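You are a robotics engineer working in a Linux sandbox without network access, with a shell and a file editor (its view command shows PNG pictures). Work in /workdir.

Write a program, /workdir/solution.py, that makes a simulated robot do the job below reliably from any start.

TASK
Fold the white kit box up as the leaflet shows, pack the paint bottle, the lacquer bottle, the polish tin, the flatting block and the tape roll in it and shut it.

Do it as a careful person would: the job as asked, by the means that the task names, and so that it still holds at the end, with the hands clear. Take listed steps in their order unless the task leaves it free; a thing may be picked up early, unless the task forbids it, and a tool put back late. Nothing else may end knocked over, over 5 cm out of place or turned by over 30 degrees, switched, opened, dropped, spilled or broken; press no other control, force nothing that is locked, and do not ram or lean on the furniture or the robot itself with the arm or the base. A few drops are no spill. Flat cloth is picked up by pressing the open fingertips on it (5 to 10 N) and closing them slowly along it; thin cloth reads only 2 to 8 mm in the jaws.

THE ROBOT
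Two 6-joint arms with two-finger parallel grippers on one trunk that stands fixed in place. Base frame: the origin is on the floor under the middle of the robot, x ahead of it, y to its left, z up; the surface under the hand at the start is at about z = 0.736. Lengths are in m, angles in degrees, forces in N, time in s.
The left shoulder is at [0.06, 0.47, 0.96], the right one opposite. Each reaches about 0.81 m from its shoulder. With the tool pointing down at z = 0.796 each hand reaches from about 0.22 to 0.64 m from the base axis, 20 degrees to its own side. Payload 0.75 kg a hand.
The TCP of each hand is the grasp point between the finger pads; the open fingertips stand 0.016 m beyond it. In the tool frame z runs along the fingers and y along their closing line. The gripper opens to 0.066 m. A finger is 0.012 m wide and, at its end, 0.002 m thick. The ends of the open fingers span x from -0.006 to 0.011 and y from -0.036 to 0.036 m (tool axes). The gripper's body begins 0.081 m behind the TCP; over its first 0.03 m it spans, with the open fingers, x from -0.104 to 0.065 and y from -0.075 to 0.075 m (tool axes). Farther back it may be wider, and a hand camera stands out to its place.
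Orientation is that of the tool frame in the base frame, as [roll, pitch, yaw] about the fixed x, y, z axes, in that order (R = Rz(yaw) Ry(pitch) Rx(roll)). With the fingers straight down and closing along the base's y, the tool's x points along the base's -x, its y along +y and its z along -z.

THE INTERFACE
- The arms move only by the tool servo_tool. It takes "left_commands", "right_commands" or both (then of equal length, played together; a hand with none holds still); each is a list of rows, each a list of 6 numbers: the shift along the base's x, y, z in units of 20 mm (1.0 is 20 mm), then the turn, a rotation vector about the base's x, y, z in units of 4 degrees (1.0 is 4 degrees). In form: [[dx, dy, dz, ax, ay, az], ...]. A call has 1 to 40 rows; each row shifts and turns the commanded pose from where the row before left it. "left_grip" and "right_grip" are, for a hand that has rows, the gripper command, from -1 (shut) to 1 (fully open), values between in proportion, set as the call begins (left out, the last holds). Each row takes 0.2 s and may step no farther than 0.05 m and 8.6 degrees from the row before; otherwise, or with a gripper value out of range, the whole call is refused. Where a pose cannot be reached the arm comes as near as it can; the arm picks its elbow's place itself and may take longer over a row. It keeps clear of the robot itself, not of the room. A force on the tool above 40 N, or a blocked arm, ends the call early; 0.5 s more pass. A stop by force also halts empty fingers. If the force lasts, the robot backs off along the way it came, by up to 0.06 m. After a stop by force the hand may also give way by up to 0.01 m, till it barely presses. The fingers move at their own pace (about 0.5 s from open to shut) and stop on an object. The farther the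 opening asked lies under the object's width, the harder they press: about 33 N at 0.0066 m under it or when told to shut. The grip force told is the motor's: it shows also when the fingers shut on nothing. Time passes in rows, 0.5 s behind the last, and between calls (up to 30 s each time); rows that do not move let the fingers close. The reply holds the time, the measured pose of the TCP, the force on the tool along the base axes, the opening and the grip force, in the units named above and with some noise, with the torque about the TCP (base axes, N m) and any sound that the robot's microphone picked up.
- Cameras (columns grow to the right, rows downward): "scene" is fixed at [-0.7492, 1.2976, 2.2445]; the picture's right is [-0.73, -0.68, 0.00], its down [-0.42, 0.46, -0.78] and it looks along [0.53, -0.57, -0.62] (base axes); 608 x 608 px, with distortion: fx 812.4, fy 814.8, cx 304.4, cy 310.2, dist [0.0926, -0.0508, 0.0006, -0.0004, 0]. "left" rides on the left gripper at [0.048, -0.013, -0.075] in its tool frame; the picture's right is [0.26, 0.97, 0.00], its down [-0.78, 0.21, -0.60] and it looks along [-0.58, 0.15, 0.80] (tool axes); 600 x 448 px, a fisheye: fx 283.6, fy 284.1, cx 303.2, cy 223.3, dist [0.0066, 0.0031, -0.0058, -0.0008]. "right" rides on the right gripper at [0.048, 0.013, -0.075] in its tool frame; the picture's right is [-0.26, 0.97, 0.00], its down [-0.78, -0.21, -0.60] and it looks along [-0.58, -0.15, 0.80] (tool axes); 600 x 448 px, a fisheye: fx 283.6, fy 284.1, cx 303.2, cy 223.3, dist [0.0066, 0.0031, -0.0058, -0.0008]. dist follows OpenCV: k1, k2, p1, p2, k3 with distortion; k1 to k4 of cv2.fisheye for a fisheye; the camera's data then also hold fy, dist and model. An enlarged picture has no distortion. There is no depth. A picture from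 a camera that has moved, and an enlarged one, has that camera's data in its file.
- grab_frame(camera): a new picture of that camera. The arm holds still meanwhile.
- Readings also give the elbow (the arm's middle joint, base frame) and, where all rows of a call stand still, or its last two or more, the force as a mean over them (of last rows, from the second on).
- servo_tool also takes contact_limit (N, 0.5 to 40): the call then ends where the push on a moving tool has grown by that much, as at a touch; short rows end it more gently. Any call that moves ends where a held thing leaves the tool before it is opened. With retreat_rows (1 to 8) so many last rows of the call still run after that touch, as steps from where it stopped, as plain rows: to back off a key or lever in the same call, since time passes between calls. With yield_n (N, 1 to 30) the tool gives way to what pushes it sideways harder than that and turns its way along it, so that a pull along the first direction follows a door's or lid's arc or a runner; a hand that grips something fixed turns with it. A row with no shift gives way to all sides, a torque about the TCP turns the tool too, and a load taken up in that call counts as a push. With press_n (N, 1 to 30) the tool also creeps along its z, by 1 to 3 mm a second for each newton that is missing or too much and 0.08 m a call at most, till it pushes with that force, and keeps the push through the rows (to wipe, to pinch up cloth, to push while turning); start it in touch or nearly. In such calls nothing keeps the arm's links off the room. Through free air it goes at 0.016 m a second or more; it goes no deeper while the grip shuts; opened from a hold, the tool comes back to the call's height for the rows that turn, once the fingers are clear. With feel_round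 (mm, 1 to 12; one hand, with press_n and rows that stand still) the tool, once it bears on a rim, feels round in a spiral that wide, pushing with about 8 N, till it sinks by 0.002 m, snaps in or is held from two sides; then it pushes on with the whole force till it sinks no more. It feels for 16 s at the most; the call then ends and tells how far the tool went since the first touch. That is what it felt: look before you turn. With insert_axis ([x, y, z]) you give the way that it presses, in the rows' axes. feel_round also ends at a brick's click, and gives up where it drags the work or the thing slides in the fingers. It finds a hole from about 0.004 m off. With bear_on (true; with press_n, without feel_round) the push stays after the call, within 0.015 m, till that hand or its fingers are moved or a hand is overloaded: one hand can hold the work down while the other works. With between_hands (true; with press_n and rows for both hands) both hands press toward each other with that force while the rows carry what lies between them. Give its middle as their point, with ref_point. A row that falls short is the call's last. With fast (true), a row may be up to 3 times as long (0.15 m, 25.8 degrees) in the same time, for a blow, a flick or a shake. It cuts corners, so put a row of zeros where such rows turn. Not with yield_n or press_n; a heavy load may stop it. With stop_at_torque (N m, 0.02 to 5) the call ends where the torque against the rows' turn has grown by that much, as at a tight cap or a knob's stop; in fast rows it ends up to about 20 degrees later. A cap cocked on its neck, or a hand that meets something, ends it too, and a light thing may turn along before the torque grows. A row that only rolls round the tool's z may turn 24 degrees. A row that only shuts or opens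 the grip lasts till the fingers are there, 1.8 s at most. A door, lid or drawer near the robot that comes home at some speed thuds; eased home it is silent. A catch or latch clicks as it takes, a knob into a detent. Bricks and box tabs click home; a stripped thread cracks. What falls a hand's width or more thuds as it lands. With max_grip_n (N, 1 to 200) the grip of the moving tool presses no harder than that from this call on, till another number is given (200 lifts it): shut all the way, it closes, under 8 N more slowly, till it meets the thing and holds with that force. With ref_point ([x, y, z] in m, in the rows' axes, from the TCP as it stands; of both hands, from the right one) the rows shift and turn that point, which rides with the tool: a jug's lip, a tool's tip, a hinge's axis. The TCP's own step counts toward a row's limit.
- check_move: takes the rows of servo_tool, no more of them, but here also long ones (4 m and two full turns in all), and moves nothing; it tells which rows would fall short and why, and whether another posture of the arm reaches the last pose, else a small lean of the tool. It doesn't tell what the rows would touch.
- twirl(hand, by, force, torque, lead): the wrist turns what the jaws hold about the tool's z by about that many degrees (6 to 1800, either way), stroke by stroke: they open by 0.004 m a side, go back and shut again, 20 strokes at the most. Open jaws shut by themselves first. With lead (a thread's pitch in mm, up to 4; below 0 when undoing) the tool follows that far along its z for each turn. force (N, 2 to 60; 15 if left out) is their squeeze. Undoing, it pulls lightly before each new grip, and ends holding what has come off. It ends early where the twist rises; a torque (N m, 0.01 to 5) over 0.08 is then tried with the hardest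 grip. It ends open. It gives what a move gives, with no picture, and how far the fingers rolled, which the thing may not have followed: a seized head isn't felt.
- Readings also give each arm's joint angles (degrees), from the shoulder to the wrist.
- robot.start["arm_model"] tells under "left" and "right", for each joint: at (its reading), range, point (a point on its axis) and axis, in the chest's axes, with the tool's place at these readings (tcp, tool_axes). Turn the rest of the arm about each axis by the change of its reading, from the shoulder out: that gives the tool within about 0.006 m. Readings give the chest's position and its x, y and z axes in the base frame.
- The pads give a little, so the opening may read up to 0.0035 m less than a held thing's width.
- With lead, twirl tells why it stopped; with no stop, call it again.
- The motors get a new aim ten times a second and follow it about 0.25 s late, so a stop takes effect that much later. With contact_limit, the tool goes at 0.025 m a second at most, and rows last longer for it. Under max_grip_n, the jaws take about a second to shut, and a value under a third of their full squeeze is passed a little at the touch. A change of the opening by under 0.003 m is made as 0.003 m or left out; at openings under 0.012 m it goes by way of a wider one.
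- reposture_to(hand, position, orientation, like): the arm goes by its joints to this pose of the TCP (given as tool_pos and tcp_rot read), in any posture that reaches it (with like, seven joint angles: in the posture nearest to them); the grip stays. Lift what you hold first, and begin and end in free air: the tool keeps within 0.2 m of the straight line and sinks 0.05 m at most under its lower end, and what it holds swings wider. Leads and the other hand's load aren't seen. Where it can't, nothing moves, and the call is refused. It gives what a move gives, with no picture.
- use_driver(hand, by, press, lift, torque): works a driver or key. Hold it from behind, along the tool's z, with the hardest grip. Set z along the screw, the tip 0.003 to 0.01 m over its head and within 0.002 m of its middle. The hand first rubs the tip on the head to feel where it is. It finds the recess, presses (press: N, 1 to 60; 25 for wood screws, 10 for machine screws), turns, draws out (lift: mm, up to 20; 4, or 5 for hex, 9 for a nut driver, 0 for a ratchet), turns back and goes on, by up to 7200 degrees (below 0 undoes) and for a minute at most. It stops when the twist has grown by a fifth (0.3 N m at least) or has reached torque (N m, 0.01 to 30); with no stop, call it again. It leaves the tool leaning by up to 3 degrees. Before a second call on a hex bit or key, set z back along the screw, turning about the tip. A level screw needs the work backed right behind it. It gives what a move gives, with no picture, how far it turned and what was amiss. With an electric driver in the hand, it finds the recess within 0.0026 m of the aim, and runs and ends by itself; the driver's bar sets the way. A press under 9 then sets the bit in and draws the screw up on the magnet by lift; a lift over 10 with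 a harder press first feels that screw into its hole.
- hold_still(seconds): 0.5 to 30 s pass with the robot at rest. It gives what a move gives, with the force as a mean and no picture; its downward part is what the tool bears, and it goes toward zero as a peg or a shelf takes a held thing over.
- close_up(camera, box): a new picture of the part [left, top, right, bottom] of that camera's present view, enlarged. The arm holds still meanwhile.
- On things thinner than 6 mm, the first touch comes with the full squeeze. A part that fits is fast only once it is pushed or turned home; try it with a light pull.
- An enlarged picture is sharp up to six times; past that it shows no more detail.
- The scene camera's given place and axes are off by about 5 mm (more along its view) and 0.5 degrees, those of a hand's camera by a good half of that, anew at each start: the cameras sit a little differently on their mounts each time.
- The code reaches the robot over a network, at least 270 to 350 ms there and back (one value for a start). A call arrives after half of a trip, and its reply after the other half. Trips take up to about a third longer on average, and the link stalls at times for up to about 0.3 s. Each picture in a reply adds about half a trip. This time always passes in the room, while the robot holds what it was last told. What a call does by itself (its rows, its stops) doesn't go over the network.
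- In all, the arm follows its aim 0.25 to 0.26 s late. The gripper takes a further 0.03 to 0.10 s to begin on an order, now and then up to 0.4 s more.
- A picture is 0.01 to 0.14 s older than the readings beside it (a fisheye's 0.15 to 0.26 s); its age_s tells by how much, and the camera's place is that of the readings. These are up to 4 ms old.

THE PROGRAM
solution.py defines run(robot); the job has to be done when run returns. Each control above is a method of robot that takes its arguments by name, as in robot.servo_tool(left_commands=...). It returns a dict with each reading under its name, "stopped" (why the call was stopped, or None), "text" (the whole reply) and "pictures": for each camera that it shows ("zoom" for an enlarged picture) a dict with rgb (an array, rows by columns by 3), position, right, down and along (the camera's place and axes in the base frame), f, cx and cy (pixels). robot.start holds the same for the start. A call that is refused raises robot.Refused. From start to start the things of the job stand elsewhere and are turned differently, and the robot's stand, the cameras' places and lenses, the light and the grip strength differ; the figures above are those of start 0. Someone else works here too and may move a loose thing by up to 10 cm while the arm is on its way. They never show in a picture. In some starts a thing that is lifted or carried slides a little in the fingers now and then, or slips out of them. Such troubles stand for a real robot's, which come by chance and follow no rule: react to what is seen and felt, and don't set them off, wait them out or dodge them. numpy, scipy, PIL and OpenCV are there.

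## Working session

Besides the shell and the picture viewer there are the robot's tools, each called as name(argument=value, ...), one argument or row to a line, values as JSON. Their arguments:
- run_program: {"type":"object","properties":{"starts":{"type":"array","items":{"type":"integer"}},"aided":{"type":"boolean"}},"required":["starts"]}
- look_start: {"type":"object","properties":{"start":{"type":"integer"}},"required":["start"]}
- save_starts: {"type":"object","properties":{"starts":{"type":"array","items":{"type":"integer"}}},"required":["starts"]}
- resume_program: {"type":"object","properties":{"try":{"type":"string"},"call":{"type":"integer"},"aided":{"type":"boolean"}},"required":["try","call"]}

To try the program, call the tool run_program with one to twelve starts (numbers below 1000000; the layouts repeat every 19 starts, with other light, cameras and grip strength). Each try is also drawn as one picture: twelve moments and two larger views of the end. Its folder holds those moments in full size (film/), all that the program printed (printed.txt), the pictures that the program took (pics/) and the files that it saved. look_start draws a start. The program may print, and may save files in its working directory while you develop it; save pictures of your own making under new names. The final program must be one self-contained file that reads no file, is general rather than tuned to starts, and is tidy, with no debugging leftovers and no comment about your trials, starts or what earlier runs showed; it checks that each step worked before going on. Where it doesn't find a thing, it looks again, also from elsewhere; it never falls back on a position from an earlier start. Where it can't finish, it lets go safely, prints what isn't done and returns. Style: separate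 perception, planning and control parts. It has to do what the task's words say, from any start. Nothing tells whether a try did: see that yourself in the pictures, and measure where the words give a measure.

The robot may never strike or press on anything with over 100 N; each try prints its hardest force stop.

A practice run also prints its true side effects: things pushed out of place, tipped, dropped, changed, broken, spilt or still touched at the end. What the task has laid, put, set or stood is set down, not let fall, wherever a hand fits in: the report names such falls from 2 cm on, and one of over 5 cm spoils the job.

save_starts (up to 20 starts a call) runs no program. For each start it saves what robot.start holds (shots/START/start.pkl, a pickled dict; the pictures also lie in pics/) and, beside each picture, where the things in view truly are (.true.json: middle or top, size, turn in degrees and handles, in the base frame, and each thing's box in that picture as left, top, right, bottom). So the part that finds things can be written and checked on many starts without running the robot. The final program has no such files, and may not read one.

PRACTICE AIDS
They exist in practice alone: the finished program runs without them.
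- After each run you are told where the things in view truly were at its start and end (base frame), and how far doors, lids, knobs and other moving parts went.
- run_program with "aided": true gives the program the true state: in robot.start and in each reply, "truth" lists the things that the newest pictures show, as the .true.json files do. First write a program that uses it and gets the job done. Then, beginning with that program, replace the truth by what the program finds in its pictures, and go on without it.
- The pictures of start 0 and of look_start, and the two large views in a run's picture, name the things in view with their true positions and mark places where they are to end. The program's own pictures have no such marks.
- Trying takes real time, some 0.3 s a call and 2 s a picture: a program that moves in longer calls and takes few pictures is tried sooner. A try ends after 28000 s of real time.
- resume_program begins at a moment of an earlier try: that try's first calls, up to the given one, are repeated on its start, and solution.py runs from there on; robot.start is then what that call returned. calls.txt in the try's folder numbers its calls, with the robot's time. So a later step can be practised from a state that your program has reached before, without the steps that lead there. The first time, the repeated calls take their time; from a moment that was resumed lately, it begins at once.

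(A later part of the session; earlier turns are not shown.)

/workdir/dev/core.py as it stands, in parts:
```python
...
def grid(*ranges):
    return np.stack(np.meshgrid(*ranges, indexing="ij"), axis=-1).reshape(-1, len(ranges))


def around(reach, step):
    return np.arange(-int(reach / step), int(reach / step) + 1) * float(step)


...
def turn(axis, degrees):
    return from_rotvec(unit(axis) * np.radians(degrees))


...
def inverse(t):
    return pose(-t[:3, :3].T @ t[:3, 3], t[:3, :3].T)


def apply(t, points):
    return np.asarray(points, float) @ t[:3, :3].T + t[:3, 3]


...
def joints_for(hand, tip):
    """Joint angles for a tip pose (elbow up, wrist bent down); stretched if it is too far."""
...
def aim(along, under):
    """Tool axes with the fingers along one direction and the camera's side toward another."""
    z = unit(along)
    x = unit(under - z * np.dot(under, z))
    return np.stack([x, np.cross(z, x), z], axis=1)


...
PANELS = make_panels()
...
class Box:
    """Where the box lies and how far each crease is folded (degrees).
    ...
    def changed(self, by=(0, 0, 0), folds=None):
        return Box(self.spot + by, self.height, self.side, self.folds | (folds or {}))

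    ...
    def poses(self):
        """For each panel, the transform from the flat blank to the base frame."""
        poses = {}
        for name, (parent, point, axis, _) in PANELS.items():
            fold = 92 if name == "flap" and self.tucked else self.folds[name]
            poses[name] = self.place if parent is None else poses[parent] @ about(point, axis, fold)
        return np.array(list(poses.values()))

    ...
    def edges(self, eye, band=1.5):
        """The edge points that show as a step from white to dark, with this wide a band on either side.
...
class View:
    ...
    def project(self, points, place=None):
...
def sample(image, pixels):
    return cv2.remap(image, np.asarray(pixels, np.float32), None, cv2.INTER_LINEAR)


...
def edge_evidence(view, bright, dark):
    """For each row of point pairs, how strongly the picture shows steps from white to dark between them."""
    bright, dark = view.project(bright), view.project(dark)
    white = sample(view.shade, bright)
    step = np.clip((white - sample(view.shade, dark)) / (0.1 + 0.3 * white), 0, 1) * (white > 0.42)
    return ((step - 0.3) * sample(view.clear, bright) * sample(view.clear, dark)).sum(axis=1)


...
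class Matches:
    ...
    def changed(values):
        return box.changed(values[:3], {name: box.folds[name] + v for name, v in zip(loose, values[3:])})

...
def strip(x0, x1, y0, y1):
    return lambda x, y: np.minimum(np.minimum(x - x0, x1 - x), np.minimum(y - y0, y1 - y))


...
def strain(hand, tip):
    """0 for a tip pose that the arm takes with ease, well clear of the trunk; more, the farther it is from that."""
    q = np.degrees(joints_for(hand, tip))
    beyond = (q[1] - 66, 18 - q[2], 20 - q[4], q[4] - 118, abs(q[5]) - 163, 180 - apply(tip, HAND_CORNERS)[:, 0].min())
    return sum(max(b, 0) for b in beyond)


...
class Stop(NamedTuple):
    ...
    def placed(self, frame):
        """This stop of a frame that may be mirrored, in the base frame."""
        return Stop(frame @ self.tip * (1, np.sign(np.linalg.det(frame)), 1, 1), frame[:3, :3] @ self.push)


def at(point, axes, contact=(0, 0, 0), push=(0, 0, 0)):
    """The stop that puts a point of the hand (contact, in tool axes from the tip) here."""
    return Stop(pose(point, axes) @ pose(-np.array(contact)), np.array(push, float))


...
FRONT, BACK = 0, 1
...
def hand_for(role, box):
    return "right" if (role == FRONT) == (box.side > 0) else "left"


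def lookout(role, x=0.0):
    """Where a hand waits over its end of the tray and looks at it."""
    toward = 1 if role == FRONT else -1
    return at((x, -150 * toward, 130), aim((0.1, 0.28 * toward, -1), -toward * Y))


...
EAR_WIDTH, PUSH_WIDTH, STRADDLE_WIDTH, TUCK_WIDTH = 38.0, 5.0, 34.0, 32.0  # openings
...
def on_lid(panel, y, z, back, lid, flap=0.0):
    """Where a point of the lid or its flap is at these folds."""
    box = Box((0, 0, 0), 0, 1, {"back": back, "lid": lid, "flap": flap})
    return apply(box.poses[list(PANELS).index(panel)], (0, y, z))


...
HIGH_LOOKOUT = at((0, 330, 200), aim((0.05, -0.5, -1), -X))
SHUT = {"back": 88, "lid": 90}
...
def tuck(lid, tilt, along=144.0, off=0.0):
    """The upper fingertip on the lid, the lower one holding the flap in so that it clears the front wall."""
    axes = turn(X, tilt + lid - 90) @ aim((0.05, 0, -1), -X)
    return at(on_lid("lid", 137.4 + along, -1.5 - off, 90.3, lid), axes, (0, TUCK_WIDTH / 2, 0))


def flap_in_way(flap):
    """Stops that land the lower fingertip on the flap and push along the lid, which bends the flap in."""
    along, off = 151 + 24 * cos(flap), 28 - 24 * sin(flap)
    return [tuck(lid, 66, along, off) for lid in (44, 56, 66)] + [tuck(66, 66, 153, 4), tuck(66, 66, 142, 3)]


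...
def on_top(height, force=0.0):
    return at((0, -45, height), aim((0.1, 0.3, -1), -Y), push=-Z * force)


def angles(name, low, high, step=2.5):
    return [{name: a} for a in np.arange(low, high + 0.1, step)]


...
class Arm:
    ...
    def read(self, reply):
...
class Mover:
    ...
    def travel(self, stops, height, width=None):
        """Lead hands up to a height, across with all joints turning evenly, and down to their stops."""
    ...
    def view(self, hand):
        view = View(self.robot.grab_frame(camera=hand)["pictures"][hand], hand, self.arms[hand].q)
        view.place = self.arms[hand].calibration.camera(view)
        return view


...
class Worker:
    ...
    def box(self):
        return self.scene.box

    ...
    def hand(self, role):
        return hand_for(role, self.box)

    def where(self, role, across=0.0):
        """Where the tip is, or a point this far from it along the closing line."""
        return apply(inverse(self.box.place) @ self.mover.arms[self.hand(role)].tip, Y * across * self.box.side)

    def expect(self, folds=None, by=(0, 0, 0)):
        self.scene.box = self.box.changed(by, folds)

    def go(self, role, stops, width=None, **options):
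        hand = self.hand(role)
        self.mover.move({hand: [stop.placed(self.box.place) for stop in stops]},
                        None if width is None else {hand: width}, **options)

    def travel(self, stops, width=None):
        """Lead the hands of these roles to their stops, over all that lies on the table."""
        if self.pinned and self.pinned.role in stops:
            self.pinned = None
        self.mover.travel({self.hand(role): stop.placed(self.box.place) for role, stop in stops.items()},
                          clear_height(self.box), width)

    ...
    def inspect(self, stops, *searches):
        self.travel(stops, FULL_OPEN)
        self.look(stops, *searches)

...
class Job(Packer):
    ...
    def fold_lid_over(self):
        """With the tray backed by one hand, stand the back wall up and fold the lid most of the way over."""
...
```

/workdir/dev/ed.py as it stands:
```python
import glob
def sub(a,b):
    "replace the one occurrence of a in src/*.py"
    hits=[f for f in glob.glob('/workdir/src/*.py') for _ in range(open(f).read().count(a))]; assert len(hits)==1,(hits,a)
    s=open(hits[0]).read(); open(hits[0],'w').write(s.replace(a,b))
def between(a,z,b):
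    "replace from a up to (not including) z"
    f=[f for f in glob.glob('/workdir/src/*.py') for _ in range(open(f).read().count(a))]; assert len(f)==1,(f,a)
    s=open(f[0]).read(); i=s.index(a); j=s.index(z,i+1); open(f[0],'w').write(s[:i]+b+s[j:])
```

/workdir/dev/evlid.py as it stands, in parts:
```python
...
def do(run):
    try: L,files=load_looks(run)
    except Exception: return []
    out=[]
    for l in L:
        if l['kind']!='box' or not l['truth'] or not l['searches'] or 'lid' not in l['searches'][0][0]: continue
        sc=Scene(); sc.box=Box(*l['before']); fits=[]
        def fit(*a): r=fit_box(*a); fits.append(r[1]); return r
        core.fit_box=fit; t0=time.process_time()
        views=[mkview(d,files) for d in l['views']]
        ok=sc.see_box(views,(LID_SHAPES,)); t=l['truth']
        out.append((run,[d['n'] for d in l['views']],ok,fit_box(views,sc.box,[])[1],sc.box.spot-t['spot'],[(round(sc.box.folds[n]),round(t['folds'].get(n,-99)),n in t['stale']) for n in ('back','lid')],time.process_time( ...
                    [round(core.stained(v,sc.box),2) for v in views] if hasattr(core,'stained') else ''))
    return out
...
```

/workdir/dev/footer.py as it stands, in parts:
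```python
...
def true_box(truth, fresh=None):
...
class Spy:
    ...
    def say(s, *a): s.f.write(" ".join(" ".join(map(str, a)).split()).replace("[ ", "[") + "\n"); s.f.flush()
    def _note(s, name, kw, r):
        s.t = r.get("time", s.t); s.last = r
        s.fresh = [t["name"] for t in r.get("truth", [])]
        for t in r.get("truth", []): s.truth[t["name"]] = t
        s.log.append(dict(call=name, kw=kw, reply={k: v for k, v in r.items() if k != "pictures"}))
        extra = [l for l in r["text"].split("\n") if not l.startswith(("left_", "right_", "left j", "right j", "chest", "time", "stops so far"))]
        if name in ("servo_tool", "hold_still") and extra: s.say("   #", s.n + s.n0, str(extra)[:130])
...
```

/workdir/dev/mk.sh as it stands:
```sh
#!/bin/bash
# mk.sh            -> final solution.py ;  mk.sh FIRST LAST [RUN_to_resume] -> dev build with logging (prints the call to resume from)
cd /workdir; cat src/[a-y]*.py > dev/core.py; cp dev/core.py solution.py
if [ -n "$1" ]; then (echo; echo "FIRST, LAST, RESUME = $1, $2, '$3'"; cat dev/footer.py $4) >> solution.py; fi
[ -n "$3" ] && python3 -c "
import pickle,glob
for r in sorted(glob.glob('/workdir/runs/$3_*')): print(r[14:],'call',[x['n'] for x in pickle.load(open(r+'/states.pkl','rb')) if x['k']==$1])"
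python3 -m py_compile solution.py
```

```bash
cd /workdir
cat > exp/s2.py <<'EOF'
W2, T2 = 56.0, 30.0
def tuck2(lid, tilt, along):
    axes = turn(X, tilt + lid - 90) @ aim((0.05, 0, -1), -X)
    return at(on_lid("lid", 137.4 + along, -1.5, 90.3, lid), axes, (0, W2 / 2, 0))
def ways2():
    return [[tuck2(32, T2 + 14, 146)], [tuck2(44, T2 + 2, 146), tuck2(55, T2, 146), tuck2(65, T2, 146)], [tuck2(65, T2, 98)],
            [tuck2(71, T2, 98), tuck2(77, T2, 100)], [tuck2(81, 16, 110), tuck2(86, 0, 125)]]
def experiment(job, d):
    front, both = {FRONT: lookout(FRONT)}, {role: lookout(role) for role in (FRONT, BACK)}
    job.inspect(front | {BACK: HIGH_LOOKOUT}, angles("back", 0, 60))
    off = job.box.spot - true_box(d.truth)["spot"]
    def tell():
        t = true_box(d.truth, d.fresh); b = Box(t["spot"] + off, job.box.height, job.box.side, t["folds"]); b.tucked = False
        k = list(PANELS).index("flap"); kl = list(PANELS).index("lid")
        a = job.mover.arms[job.hand(FRONT)]; o = []
        for s, kk, y0 in ((-1, k, 300.4), (1, kl, 137.4)):
            p = apply(inverse(b.poses[kk]) @ a.tip, Y * s * a.width / 2 * b.side); o.append((p[1:] - (y0, 0)).round(1))
        d.say("    low on flap", o[0], "up on lid", o[1], "back %.1f lid %.1f flap %.1f" % tuple(t["folds"][n] for n in ("back", "lid", "flap")), "box err", (job.box.spot - b.spot).round(1))
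    job.fold_lid_over(); tell()
    ways = ways2()
    job.travel({FRONT: ways[0][0]}, W2); tell()
    for stops in ways[1:]:
        job.expect(by=np.r_[job.box.place[:2, 1] * (job.where(BACK, STRADDLE_WIDTH / 2)[1] - 88), 0])
        job.go(FRONT, stops, speed=50); tell()
EOF
cat > /tmp/t.py <<'EOF'
import sys; sys.path.insert(0,'/workdir/dev')
from core import *
exec(open('/workdir/exp/s2.py').read())
for x in (398,420,445):
  for side in (1,):
    b=Box((x,-46*side,0),735,side)
    print(x,[ (round(strain(hand_for(FRONT,b),s.placed(b.place).tip)), np.degrees(joints_for('right',s.placed(b.place).tip))[[1,2,4]].round().astype(int).tolist()) for w in ways2() for s in w])
EOF
python3 /tmp/t.py; dev/mk.sh 21 21 087 exp/s2.py >/dev/null; sed -n '1,60p' dev/dry.py | cut -c1-200
```

```text
398 [(0, [49, 38, 102]), (0, [43, 53, 93]), (0, [34, 73, 75]), (0, [29, 87, 58]), (0, [37, 78, 60]), (0, [35, 85, 51]), (0, [33, 91, 42]), (0, [35, 86, 52]), (0, [39, 80, 63])]
420 [(0, [56, 25, 108]), (0, [47, 46, 96]), (0, [37, 67, 77]), (0, [32, 82, 60]), (0, [39, 73, 62]), (0, [37, 80, 53]), (0, [36, 86, 45]), (0, [38, 81, 54]), (0, [42, 75, 65])]
445 [(7, [63, 11, 114]), (0, [53, 34, 101]), (0, [41, 60, 80]), (0, [36, 76, 63]), (0, [43, 66, 65]), (0, [41, 74, 56]), (0, [39, 80, 48]), (0, [41, 74, 57]), (0, [45, 68, 68])]
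"""kinematic dry run of the job: dry.py START [first-step last-step] [p]; reach + collision check"""
import sys,os,pickle,json,inspect,numpy as np
sys.path.insert(0,'/workdir/dev')
from solid import *
import core
np.set_printoptions(precision=0,suppress=True,linewidth=200)
def box_solids(box):
    return {n:apply(box.poses[k],np.vstack([np.c_[PANELS[n][3],np.full(len(PANELS[n][3]),z)] for z in (-1.5,1.5)])) for k,n in enumerate(PANELS)}
def things(s):
    d={}
    for c in ['scene','left','right']:
        for t in json.load(open(f'/workdir/shots/{s}/pics/000_{c}.true.json'))['things']: d.setdefault(t['name'],t)
    return d
class Fake:
    class Refused(Exception): pass
    def __init__(s,S): s.start=pickle.load(open(f'/workdir/shots/{S}/start.pkl','rb'))
pics=[]; T0=[0]; ON=[True]
def tag():
    return '/'.join('%s:%d'%(f.function,f.lineno) for f in inspect.stack(0)[2:7][::-1] if f.filename.endswith('core.py') and f.function not in('attempt','go'))
def move(self,ways=None,widths=None,speed=120,rest=1,**k):
    ways=ways or {}
    for h,w in (widths or {}).items(): self.arms[h].width=w if w or ways else HELD[0]
    bad={}
    def note(k,v): bad[k]=min(bad.get(k,1e9),round(float(v)))
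    T0[0]+=0.9+0.2*rest
    for i in range(max(map(len,ways.values()),default=0)):
        gs=[gap(self.arms[h].goal.tip,w[i].tip) for h,w in ways.items() if i<len(w)]
        n=steps_for(gs,30,15); T0[0]+=0.2*steps_for(gs,speed*.2,6.5)
        for t in np.arange(1,n+1)/n if ON[0] else [1]:
            T={h:blend(a.goal.tip,ways[h][i].tip,t) if i<len(ways.get(h,[])) else a.goal.tip for h,a in self.arms.items()}
            if not ON[0]: continue
            so={h:arm_solids(h,T[h],self.arms[h].width) for h in HANDS}
            for h in ways:
                d=np.degrees(joints_for(h,T[h]))
                if d[1]>67: note(h[0]+' -q2',-d[1])
                if d[2]<15: note(h[0]+' q3',d[2])
                if d[4]<17: note(h[0]+' q5',d[4])
                if d[4]>121: note(h[0]+' -q5',-d[4])
                if abs(d[5])>168: note(h[0]+' -q6',-abs(d[5]))
                if abs(d[3])>150: note(h[0]+' -q4',-abs(d[3]))
                for a,p in so[h].items():
                    if a in('upper',): continue
                    if p[:,0].min()<190:
                        v=dist(p,boxp((-200,170),(-700,700),(700,830)))
                        if v<15: note(h[0]+' '+a+'/slab',v)
                    if p[:,0].max()>632: note(h[0]+' -xmax',-p[:,0].max())
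                    if a[0]!='f' or a=='fore':
                        if p[:,2].min()<H+12: note(h[0]+' '+a+'/table',p[:,2].min()-H)
                        for b,q in (box_solids(job.box).items() if job.box else ()):
                            if q[:,2].max()+10>p[:,2].min():
                                v=dist(p,q)
                                if v<8: note(h[0]+' '+a+'/'+b,v)
            for a,p in so['left'].items():
                for b,q in so['right'].items():
                    if p[:,1].min()-q[:,1].max()<18:
                        v=dist(p,q)
                        if v<18: note('l %s/r %s'%(a,b),v)
        for h in ways:
            a=self.arms[h]; a.goal=Stop(T[h]); a.q=a.solve(T[h])
    if bad: print('  !!',tag(),bad)
```

resume_program(
  try="087_start42",
  call=477,
  aided=true,
)

```text
start 42: the program ran to its end; ended at 1104 s after 17 calls; force stops 0; side effects: kit box lid is still touched; picture: runs/089_start42/film.png
truly, at the start (base frame, m): white kit box middle [0.369, -0.116, 0.733], turned 11.0 degrees; paint bottle middle [0.317, -0.388, 0.742], turned -111.0 degrees; white kit box inside top [0.368, -0.114, 0.734], turned 11.0 degrees; lacquer bottle middle [0.304, -0.492, 0.742], turned 40.0 degrees; polish tin middle [0.509, -0.397, 0.741], turned -84.0 degrees; flatting block middle [0.405, 0.342, 0.741], turned -79.0 degrees; tape roll middle [0.384, 0.449, 0.74], turned -152.0 degrees; white kit box lid middle [0.328, 0.1, 0.733], turned to 0.0 degrees (shut 90.0, open 0.0); white kit box back wall middle [0.348, -0.005, 0.733], turned to -0.0 degrees (shut 90.0, open 0.0); white kit box right lid wing middle [0.437, 0.124, 0.733], turned to 0.0 degrees (shut 90.0, open 0.0); white kit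 box right back ear middle [0.468, 0.017, 0.733], turned to 0.0 degrees (shut 90.0, open 0.0); white kit box left lid wing middle [0.217, 0.082, 0.733], turned to 0.0 degrees (shut 90.0, open 0.0); white kit box left back ear middle [0.228, -0.029, 0.733], turned to 0.0 degrees (shut 90.0, open 0.0); white kit box lid flap middle [0.309, 0.201, 0.733], turned to 0.0 degrees (shut 90.0, open 0.0); white kit box inner wall middle [0.401, -0.282, 0.733], turned to -0.0 degrees (shut 90.0, open 0.0); white kit box wall top middle [0.395, -0.254, 0.733], turned to -0.0 degrees (shut 90.0, open 0.0)
truly, at the end (base frame, m): white kit box middle [0.411, -0.049, 0.733], turned 2.0 degrees; paint bottle middle [0.353, -0.076, 0.745], turned -88.0 degrees; white kit box inside top [0.411, -0.047, 0.734], turned 2.0 degrees; lacquer bottle middle [0.4, -0.075, 0.745], turned 92.0 degrees; polish tin middle [0.455, -0.079, 0.745], turned -172.0 degrees; flatting block middle [0.452, -0.013, 0.744], turned -88.0 degrees; tape roll middle [0.374, -0.006, 0.743], turned -60.0 degrees; white kit box wall top middle [0.413, -0.133, 0.785], turned to 78.4 degrees (shut 90.0, open 0.0); white kit box lid flap middle [0.413, -0.126, 0.775], turned to 94.0 degrees (shut 90.0, open 0.0); white kit box back wall middle [0.409, 0.037, 0.759], turned to 90.4 degrees (shut 90.0, open 0.0); white kit box inner wall middle [0.413, -0.129, 0.76], turned to 100.6 degrees (shut 90.0, open 0.0); white kit box front wall middle [0.414, -0.136, 0.759], turned to 89.6 degrees (shut 90.0, open 0.0); white kit box lid middle [0.411, -0.044, 0.79], turned to 85.3 degrees (shut 90.0, open 0.0); white kit box right back ear middle [0.477, 0.036, 0.759], turned to 89.9 degrees (shut 90.0, open 0.0); white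 kit box left back ear middle [0.34, 0.032, 0.759], turned to 89.9 degrees (shut 90.0, open 0.0); white kit box right front ear middle [0.481, -0.131, 0.759], turned to 89.6 degrees (shut 90.0, open 0.0)
truly, parts that move: white kit box lid turns from 90 (shut) to 0 (open) degrees: 0 at the start, -2.2 to 85.3 on the way, 85.3 at the end; white kit box back wall turns from 90 (shut) to 0 (open) degrees: -0 at the start, -0 to 90.5 on the way, 90.4 at the end; white kit box right lid wing turns from 90 (shut) to 0 (open) degrees: 0 at the start, 0 to 97 on the way, 97 at the end; white kit box right back ear turns from 90 (shut) to 0 (open) degrees: 0 at the start, 0 to 90.4 on the way, 89.9 at the end; white kit box left lid wing turns from 90 (shut) to 0 (open) degrees: 0 at the start, 0 to 95.5 on the way, 95.5 at the end; white kit box left back ear turns from 90 (shut) to 0 (open) degrees: 0 at the start, 0 to 90.3 on the way, 89.9 at the end; white kit box lid flap turns from 90 (shut) to 0 (open) degrees: 0 at the start, 0 to 113.4 on the way, 94 at the end; white kit box inner wall turns from 90 (shut) to 0 (open) degrees: -0 at the start, -0 to 100.6 on the way, 100.6 at the end
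```

```bash
cd /workdir && sed -n '11,$p' runs/089*/log.txt | sed 's/ paint=.*//; s/ lacquer=.*//' | cut -c1-150
```

```text
488 experiment/fold_lid_over r[-1 -148 145] e[-1 0 -1] F[-2 2 -8] w60 | lid=50 box=[411 -44 1 0]
low on flap [100.4 -15.7] up on lid [233.9 73.4] back 90.5 lid 50.2 flap 51.6 box err [1. 7. 0.]
489 experiment/travel r[0 -149 161] e[0 0 1] F[0 0 -7] w60 |
490 experiment/travel r[0 -19 181] e[0 -1 -1] F[-15 -21 -4] w56 |
low on flap [-8.9 -32.9] up on lid [133.1 -51. ] back 90.5 lid 50.3 flap 52.3 box err [1. 7. 0.]
491 experiment r[0 -71 112] e[0 3 1] F[11 12 -2] w56 | lid=64
low on flap [38.6 -6.2] up on lid [143.3 -1.9] back 90.5 lid 63.9 flap 52.3 box err [1.1 0.8 -1. ]
492 experiment r[3 -36 89] e[3 -6 -1] F[-11 -17 2] w57 | lid=69 flap=113
low on flap [23.9 -0.9] up on lid [103.2 -2.7] back 89.4 lid 68.9 flap 113.4 box err [0.1 -0.5 -1. ]
493 experiment r[3 -41 66] e[3 -3 0] F[12 9 -4] w56 | lid=79
low on flap [26.5 -0.9] up on lid [103.9 -2.1] back 89.0 lid 79.4 flap 112.7 box err [0.1 -0. -1. ]
494 experiment r[1 -64 64] e[1 2 1] F[-10 -11 2] w56 | lid=85 flap=94 box=[411 -49 2 0]
low on flap [-1.8 -10.3] up on lid [117.1 -1.9] back 90.4 lid 85.2 flap 94.0 box err [1.1 5.3 -1. ]
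== END t=1104
```

```bash
cd /workdir && PYTHONPATH=dev python3 - <<'EOF'
from ed import sub, between
sub("38.0, 5.0, 34.0, 32.0  # openings","38.0, 5.0, 34.0, 56.0  # openings")
between("def tuck(lid, tilt","def on_top(",'''def tuck(lid, tilt, along):
    """The upper fingertip on the lid, so far along it; the hand tilts so that the lower one is in front of the flap."""
    axes = turn(X, tilt + lid - 90) @ aim((0.05, 0, -1), -X)
    return at(on_lid("lid", 137.4 + along, -1.5, 90.3, lid), axes, (0, TUCK_WIDTH / 2, 0))


LANDING_WAY = [tuck(33, 48, 146), tuck(44, 33, 147), tuck(55, 30, 148), tuck(65, 30, 148)]
TUCKING_WAY = [tuck(65, 30, 99), tuck(71, 30, 100), tuck(77, 30, 102), tuck(81, 16, 112), tuck(86, 0, 125)]


''')
between("        way = flap_in_way(self.folds","        self.expect(SHUT)",'''        self.travel({FRONT: LANDING_WAY[0]}, TUCK_WIDTH)
        for stops in (LANDING_WAY[1:], TUCKING_WAY):
            self.expect(by=np.r_[self.box.place[:2, 1] * (self.where(BACK, STRADDLE_WIDTH / 2)[1] - 88), 0])
            self.go(FRONT, stops, speed=50)
''')
EOF
dev/mk.sh 0 99 >/dev/null; python3 dev/lk.py 087_start42 511,512,565,566
```

```text
(no output)
```

View /tmp/m.png

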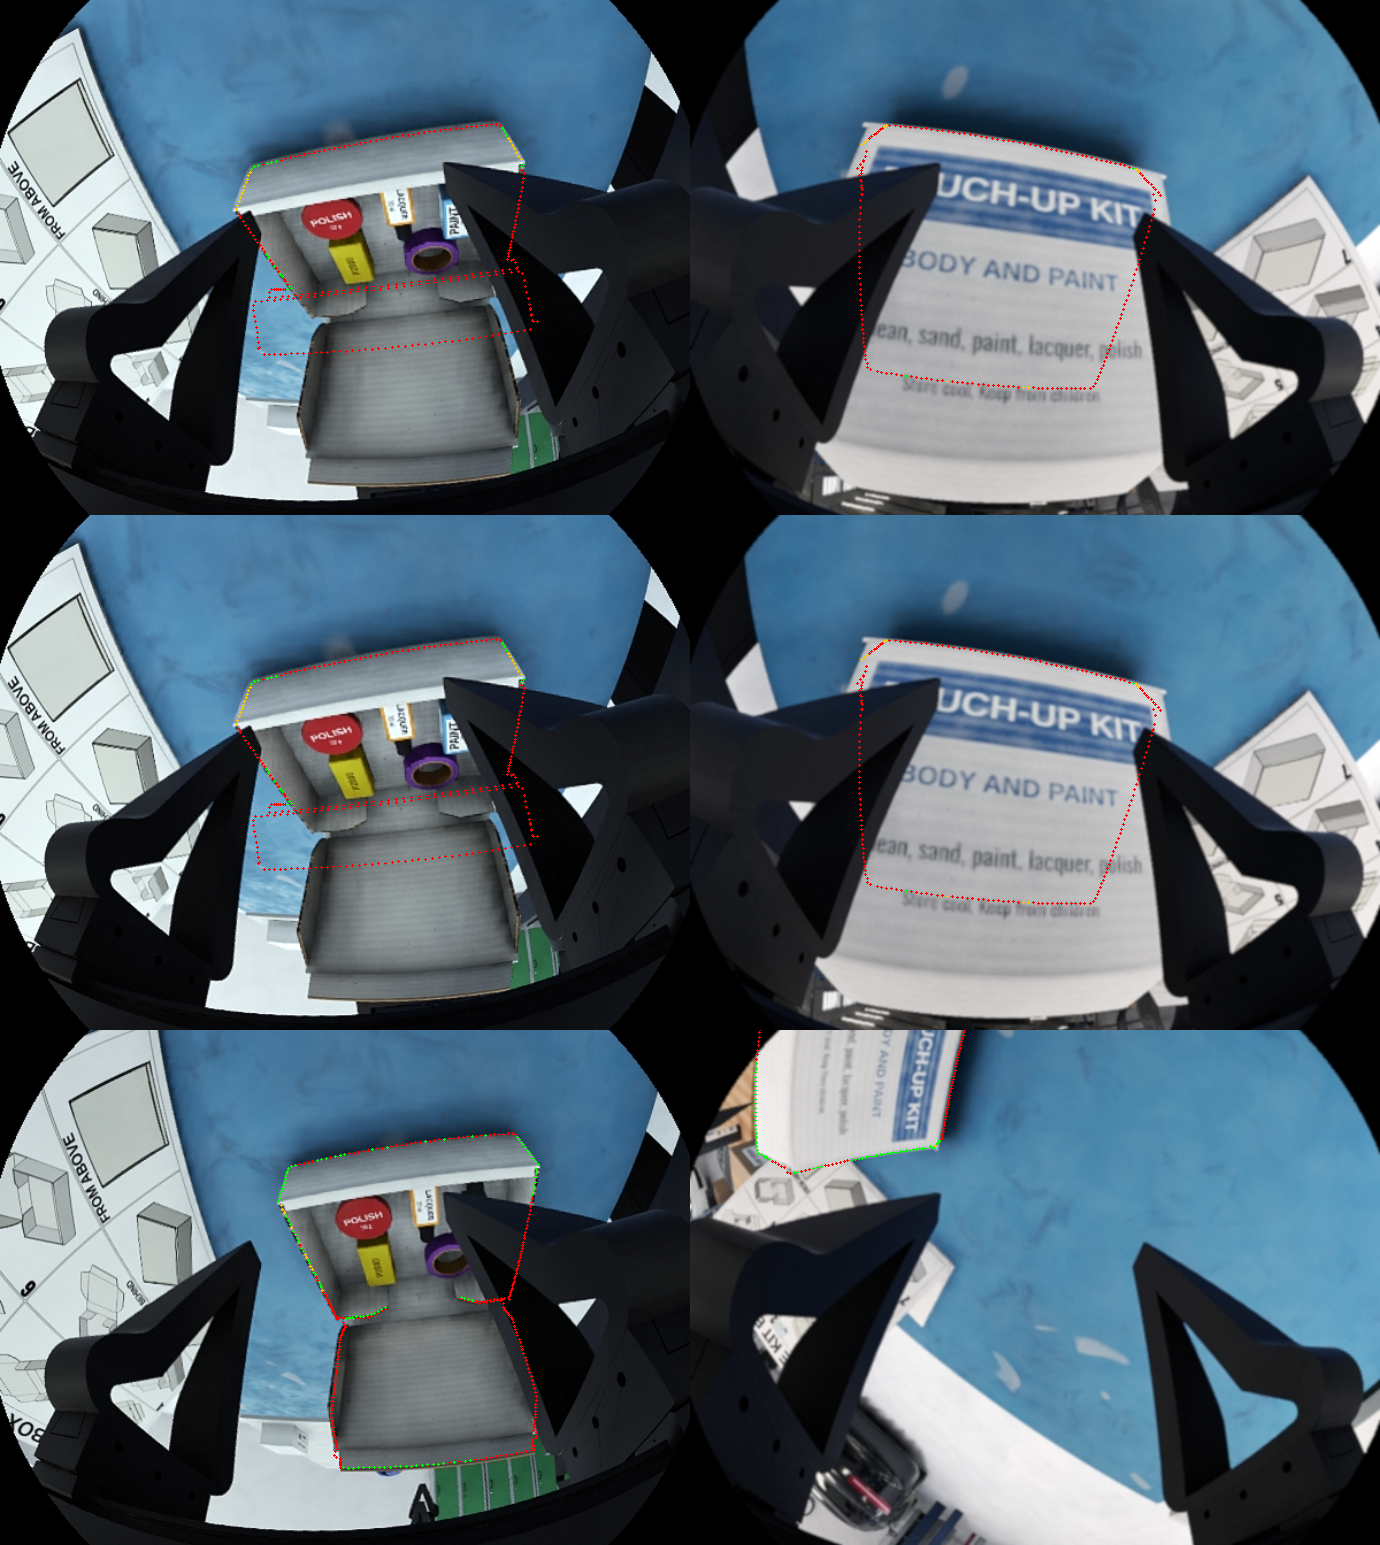

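```bash
cd /workdir && PYTHONPATH=dev python3 - <<'EOF'
from ed import sub, between
between("def search_folds(views","class Matches:",'''def stain(view, box):
    """The share of the lid, beyond its printed band, where the picture shows colour instead of card."""
    points = apply(box.poses[list(PANELS).index("lid")], grid(around(80, 10), range(205, 295, 8), [0]))
    pixels = view.project(points[None])
    light = sample(view.light, pixels)
    return (sample(view.clear, pixels) * (light.min(axis=2) < 0.68 * light.max(axis=2))).mean()


def search_folds(views, box, choices):
    """The box with that choice of folds which fits the pictures best."""
    def score(view, candidate):
        _, points, darkward = candidate.edges(view.eye)
        shown = edge_evidence(view, [points - darkward * 1.5], [points + darkward * 1.5])[0] if len(points) else 0
        return shown - 300 * max(stain(view, candidate) - 0.04, 0)
    return max((box.changed(folds=folds) for folds in choices), key=lambda b: sum(score(view, b) for view in views))


''')
EOF
sed -i 's/core.stained/core.stain/g; s/hasattr(core,.stained.)/True/' dev/evlid.py; dev/mk.sh 0 99 >/dev/null; python3 dev/evlid.py 079 087 v > /tmp/o.txt; python3 - <<'EOF'
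import re
for l in open('/tmp/o.txt'):
    m=re.findall(r'(-?\d+)\((-?\d+)\??\)',l)
    if len(m)<2: print(l); continue
    (b,tb),(a,ta)=[map(int,x) for x in m]
    st=[float(x) for x in re.findall(r'(\d\.\d+)',l.split('s [')[-1])]
    if 'BAD' in l or abs(b+a-tb-ta)>5 or abs(b-tb)>8 or max(st)>.04: print(l.strip().replace('np.float32','').replace('np.float64',''))
EOF
```

```text
079_start45 [486] ok 0.89 [-1.8 -1.5 -0.3] 40(88) 85(42) 1s [(0.0)]
087_start34 [471, 472] ok 0.65 [ 0.7 -0.8 -0.1] 15(22) 11(-2) 4s [(0.0), (0.0)]
087_start36 [557] ok 0.80 [-3.5  6.   1.2] 86(90) 65(44) 1s [(0.0)]
087_start36 [564] ok 0.63 [-3.5  5.9  0.8] 65(86) 80(58) 1s [(0.0)]
087_start40 [505] ok 0.76 [1.3 4.1 0.2] 86(90) 70(44) 1s [(0.0)]
087_start42 [501] ok 0.82 [-1.7 -3.1 -0.5] 72(86) 75(61) 1s [(0.0)]
087_start42 [508] ok 0.76 [-1.8 -3.6 -0.6] 73(85) 76(62) 1s [(0.0)]
087_start42 [511, 512] BAD 0.18 [-1.8  0.4 -0.6] 73(52) 76(52) 4s [(0.07), (0.0)]
087_start42 [511, 512, 514, 515] BAD 0.22 [-1.8  0.4 -0.6] 73(52) 76(52) 8s [(0.07), (0.0), (0.04), (0.0)]
087_start42 [518, 519] BAD 0.23 [-1.8  0.4 -0.6] 73(52?) 76(52?) 4s [(0.07), (0.0)]
087_start42 [538] ok 0.75 [-1.6 -3.5  0. ] 77(90) 72(58) 1s [(0.0)]
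087_start42 [545] ok 0.71 [-1.8 -3.6  0.2] 77(90) 71(58) 1s [(0.0)]
087_start42 [552] ok 0.76 [-2.1 -3.4  0.3] 79(90) 70(58) 1s [(0.0)]
087_start42 [555, 556] BAD 0.22 [-2.1 -1.4  0.3] 79(52) 70(52) 4s [(0.11), (0.0)]
087_start42 [555, 556, 558, 559] BAD 0.20 [-2.1 -1.4  0.3] 79(52) 70(52) 7s [(0.11), (0.0), (0.05), (0.0)]
087_start42 [562, 563] BAD 0.18 [-2.1 -1.4  0.3] 79(52?) 70(52?) 4s [(0.09), (0.0)]
087_start42 [562, 563, 565, 566] ok 0.64 [-1.3 -2.8 -0.2] 61(52?) 41(52?) 7s [(0.0), (0.0), (0.0), (0.0)]
087_start42 [597, 598] BAD 0.13 [-1.6 -2.3  0.7] 91(52) 76(53) 4s [(0.11), (0.0)]
087_start42 [597, 598, 600, 601] BAD 0.11 [-1.6 -2.3  0.7] 91(52) 76(53) 7s [(0.11), (0.0), (0.11), (0.0)]
087_start42 [604, 605] BAD 0.14 [-1.6 -2.3  0.7] 91(52?) 76(53?) 4s [(0.11), (0.0)]
087_start42 [604, 605, 607, 608] ok 0.61 [-1.2 -2.7 -0.3] 62(52?) 39(53?) 7s [(0.0), (0.0), (0.0), (0.0)]
087_start42 [624] ok 0.72 [-1.7 -4.  -0.1] 77(90) 73(58) 1s [(0.0)]
087_start42 [638] ok 0.80 [-1.5 -3.8  0.9] 78(90) 72(58) 1s [(0.0)]
087_start42 [641, 642] BAD 0.23 [-1.5 -1.8  0.9] 78(52) 72(53) 4s [(0.08), (0.0)]
087_start42 [641, 642, 644, 645] BAD 0.23 [-1.5 -1.8  0.9] 78(52) 72(53) 7s [(0.08), (0.0), (0.06), (0.0)]
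087_start43 [503] ok 0.78 [ 7.2 -0.1 -0.1] 86(90) 65(45) 1s [(0.0)]
104 looks 26 wrong; mean time 1.8
```

```bash
cd /workdir && grep -n "\.shade\|0\.42" src/*.py | cut -c1-170; cp src/b2_see.py /tmp/b2_keep.py; time python3 dev/evl.py 087_start3 087_start41 087_start42 > /tmp/e0.txt; grep -v "'lid'" /tmp/e0.txt | cut -c1-150 | tail -40
```

```text
src/b2_see.py:21:        self.shade = self.light.min(axis=2)
src/b2_see.py:48:    white = sample(view.shade, bright)
src/b2_see.py:49:    step = np.clip((white - sample(view.shade, dark)) / (0.1 + 0.3 * white), 0, 1) * (white > 0.42)
src/b2_see.py:96:        shade, clear = sample(view.shade, lines), sample(view.clear, lines)[:, 2:-2] > 0.99
src/b2_see.py:97:        steps = (shade[:, :-4] - shade[:, 4:]) * clear * (shade[:, :-4] > 0.42)
src/b3_items.py:10:    maps = {"red": tinted(-28, 26, 0.5, 0.42), "orange": tinted(0, 85, 0.12, 0.42), "yellow": tinted(34, 78, 0.42, 0.5),
src/d_control.py:8:LAG_FALLING = np.radians([0.1, 1.5, 0.42, 0.1, 0.1, 0.1])
087_start33 [206] 0.74 [ 0.5 -0.  -0.1] {'front ear-': (92, -8)}
087_start33 [227] 0.82 [ 0.1 -0.7 -0.1] {'back ear-': (104, -8)}
087_start34 [149] 0.76 [ 0.3  0.3 -0. ] {'front ear-': (90, -7)}
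087_start34 [170] 0.87 [ 0.2 -0.   0.1] {'back ear-': (115, -7)}
087_start36 [160] 0.76 [ 0.3  0.7 -0.1] {'front ear-': (91, -8)}
087_start36 [181] 0.85 [ 0.  -0.9 -0.3] {'back ear-': (83, -8)}
087_start37 [187] 0.80 [ 0.7 -0.7  0.4] {'front ear-': (87, -8)}
087_start37 [208] 0.89 [0.2 0.4 0.4] {'back ear-': (114, -8)}
087_start37 [397] 0.67 [-0.2 -0.5 -0.2] {}
087_start39 [137] 0.86 [1.1 0.4 0.6] {'front ear-': (89, -9)}
087_start39 [158] 0.84 [ 0.2 -0.2 -0.2] {'back ear-': (110, -9)}
087_start41 [179] 0.81 [-0.  -0.2 -0.2] {'front ear-': (88, -7)}
087_start41 [200] 0.88 [ 0.6 -0.6 -0.1] {'back ear-': (93, -7)}
087_start41 [210] 0.95 [ 0.7 -0.5 -0.2] {'back ear-': (80, 87)}
087_start42 [141] 0.77 [-0.3 -0.1 -0.3] {'front ear-': (89, -8)}
087_start42 [162] 0.84 [-0.3 -0.4 -0.4] {'back ear-': (114, -8)}
087_start42 [518, 519] 0.42 [-0.2  3.3 -0.3] {}
087_start42 [518, 519, 521, 522] 0.64 [ 0.   0.1 -0.1] {}
087_start42 [562, 563] 0.51 [-0.5  1.5  0.6] {}
087_start42 [562, 563, 565, 566] 0.64 [0.3 0.  0. ] {}
087_start42 [604, 605] 0.49 [-0.   0.6  1. ] {}
087_start42 [604, 605, 607, 608] 0.62 [ 0.3  0.2 -0. ] {}
409 fit [41.8 71.3 84.3 90.8] rms*10 [5.7 7.3 3.4]
real	2m33.277s
user	3m33.712s
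sys	0m0.994s
```

```bash
cd /workdir && sed -i 's/        self.shade = self.light.min(axis=2)/        self.shade = self.light.min(axis=2) - 0.4 * np.ptp(self.light, axis=2)/; s/(white > 0.42)/(white > 0.28)/; s/(shade\[:, :-4\] > 0.42)/(shade[:, :-4] > 0.28)/' src/b2_see.py && dev/mk.sh 0 99 >/dev/null; time python3 dev/evl.py 087_start3 087_start41 087_start42 > /tmp/e1.txt; grep -v "ear-': (.*, -" /tmp/e1.txt | cut -c1-150 | tail -40; grep -c "ear-': (.*, -" /tmp/e1.txt
```

```text
087_start34 [471, 472] 0.84 [ 0.2 -0.1  0. ] {'back': (29, 22), 'lid': (-11, -2)}
087_start36 [541, 542] 0.71 [ 0.4 -1.2  0.1] {'back': (16, 22), 'lid': (7, -2)}
087_start36 [557] 0.81 [-0.2 -0.7  0.3] {'back': (86, 90), 'lid': (65, 44)}
087_start36 [564] 0.72 [-0.2 -0.7 -0.1] {'back': (65, 86), 'lid': (80, 58)}
087_start37 [386] 1.02 [-1.8  3.1 -0.7] {'flap': (58, 54)}
087_start37 [503, 504] 0.86 [-0.  -0.6 -0.3] {'back': (26, 21), 'lid': (-9, -2)}
087_start39 [530] 0.95 [-1.  -1.3  1.7] {'back': (91, 90), 'lid': (85, 86)}
087_start41 [210] 0.96 [ 0.6 -0.4 -0.1] {'back ear-': (80, 87)}
087_start41 [566, 567] 0.81 [-0.2  0.3 -0.2] {'back': (20, 13), 'lid': (-10, 1)}
087_start42 [360] 1.00 [-0.7  2.5 -0.5] {'flap': (59, 54)}
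087_start42 [479, 480] 0.89 [-0.5 -0.1  0.1] {'back': (25, 21), 'lid': (-9, -2)}
087_start42 [501] 1.03 [-0.1  0.2 -0.3] {'back': (72, 86), 'lid': (75, 61)}
087_start42 [511, 512] 0.86 [-0.3  0.5  0. ] {'back': (57, 52), 'lid': (44, 52)}
087_start42 [511, 512, 514, 515] 0.76 [-0.2  0.3 -0. ] {'back': (59, 52), 'lid': (42, 52)}
087_start42 [538] 1.00 [-0.2 -0.2  0.4] {'back': (77, 90), 'lid': (72, 58)}
087_start42 [545] 0.98 [ 0.  -0.  -0.4] {'back': (77, 90), 'lid': (72, 58)}
087_start42 [552] 1.00 [-0.5  0.1  0.1] {'back': (79, 90), 'lid': (70, 58)}
087_start42 [555, 556] 0.89 [ 0.4  0.2 -0.2] {'back': (57, 52), 'lid': (44, 52)}
087_start42 [555, 556, 558, 559] 0.78 [0.  0.3 0. ] {'back': (60, 52), 'lid': (41, 52)}
087_start42 [597, 598] 0.49 [-0.1  0.6  1.1] {'back': (91, 52), 'lid': (76, 53)}
087_start42 [597, 598, 600, 601] 0.72 [-1.   0.3  0.7] {'back': (57, 52), 'lid': (43, 53)}
087_start42 [624] 0.99 [-0.3 -0.5  0. ] {'back': (77, 90), 'lid': (73, 58)}
087_start42 [638] 1.01 [ 0.2 -0.8  0.9] {'back': (78, 90), 'lid': (72, 58)}
087_start42 [641, 642] 0.81 [ 0.4 -0.2  0.3] {'back': (57, 52), 'lid': (45, 53)}
087_start42 [641, 642, 644, 645] 0.71 [ 0.3 -0.1  0.3] {'back': (60, 52), 'lid': (42, 53)}
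409 fit [48.7 82.1 88.2 93.1] rms*10 [6.  7.  3.2]
14
real	1m53.504s
user	2m58.329s
sys	0m1.488s
```

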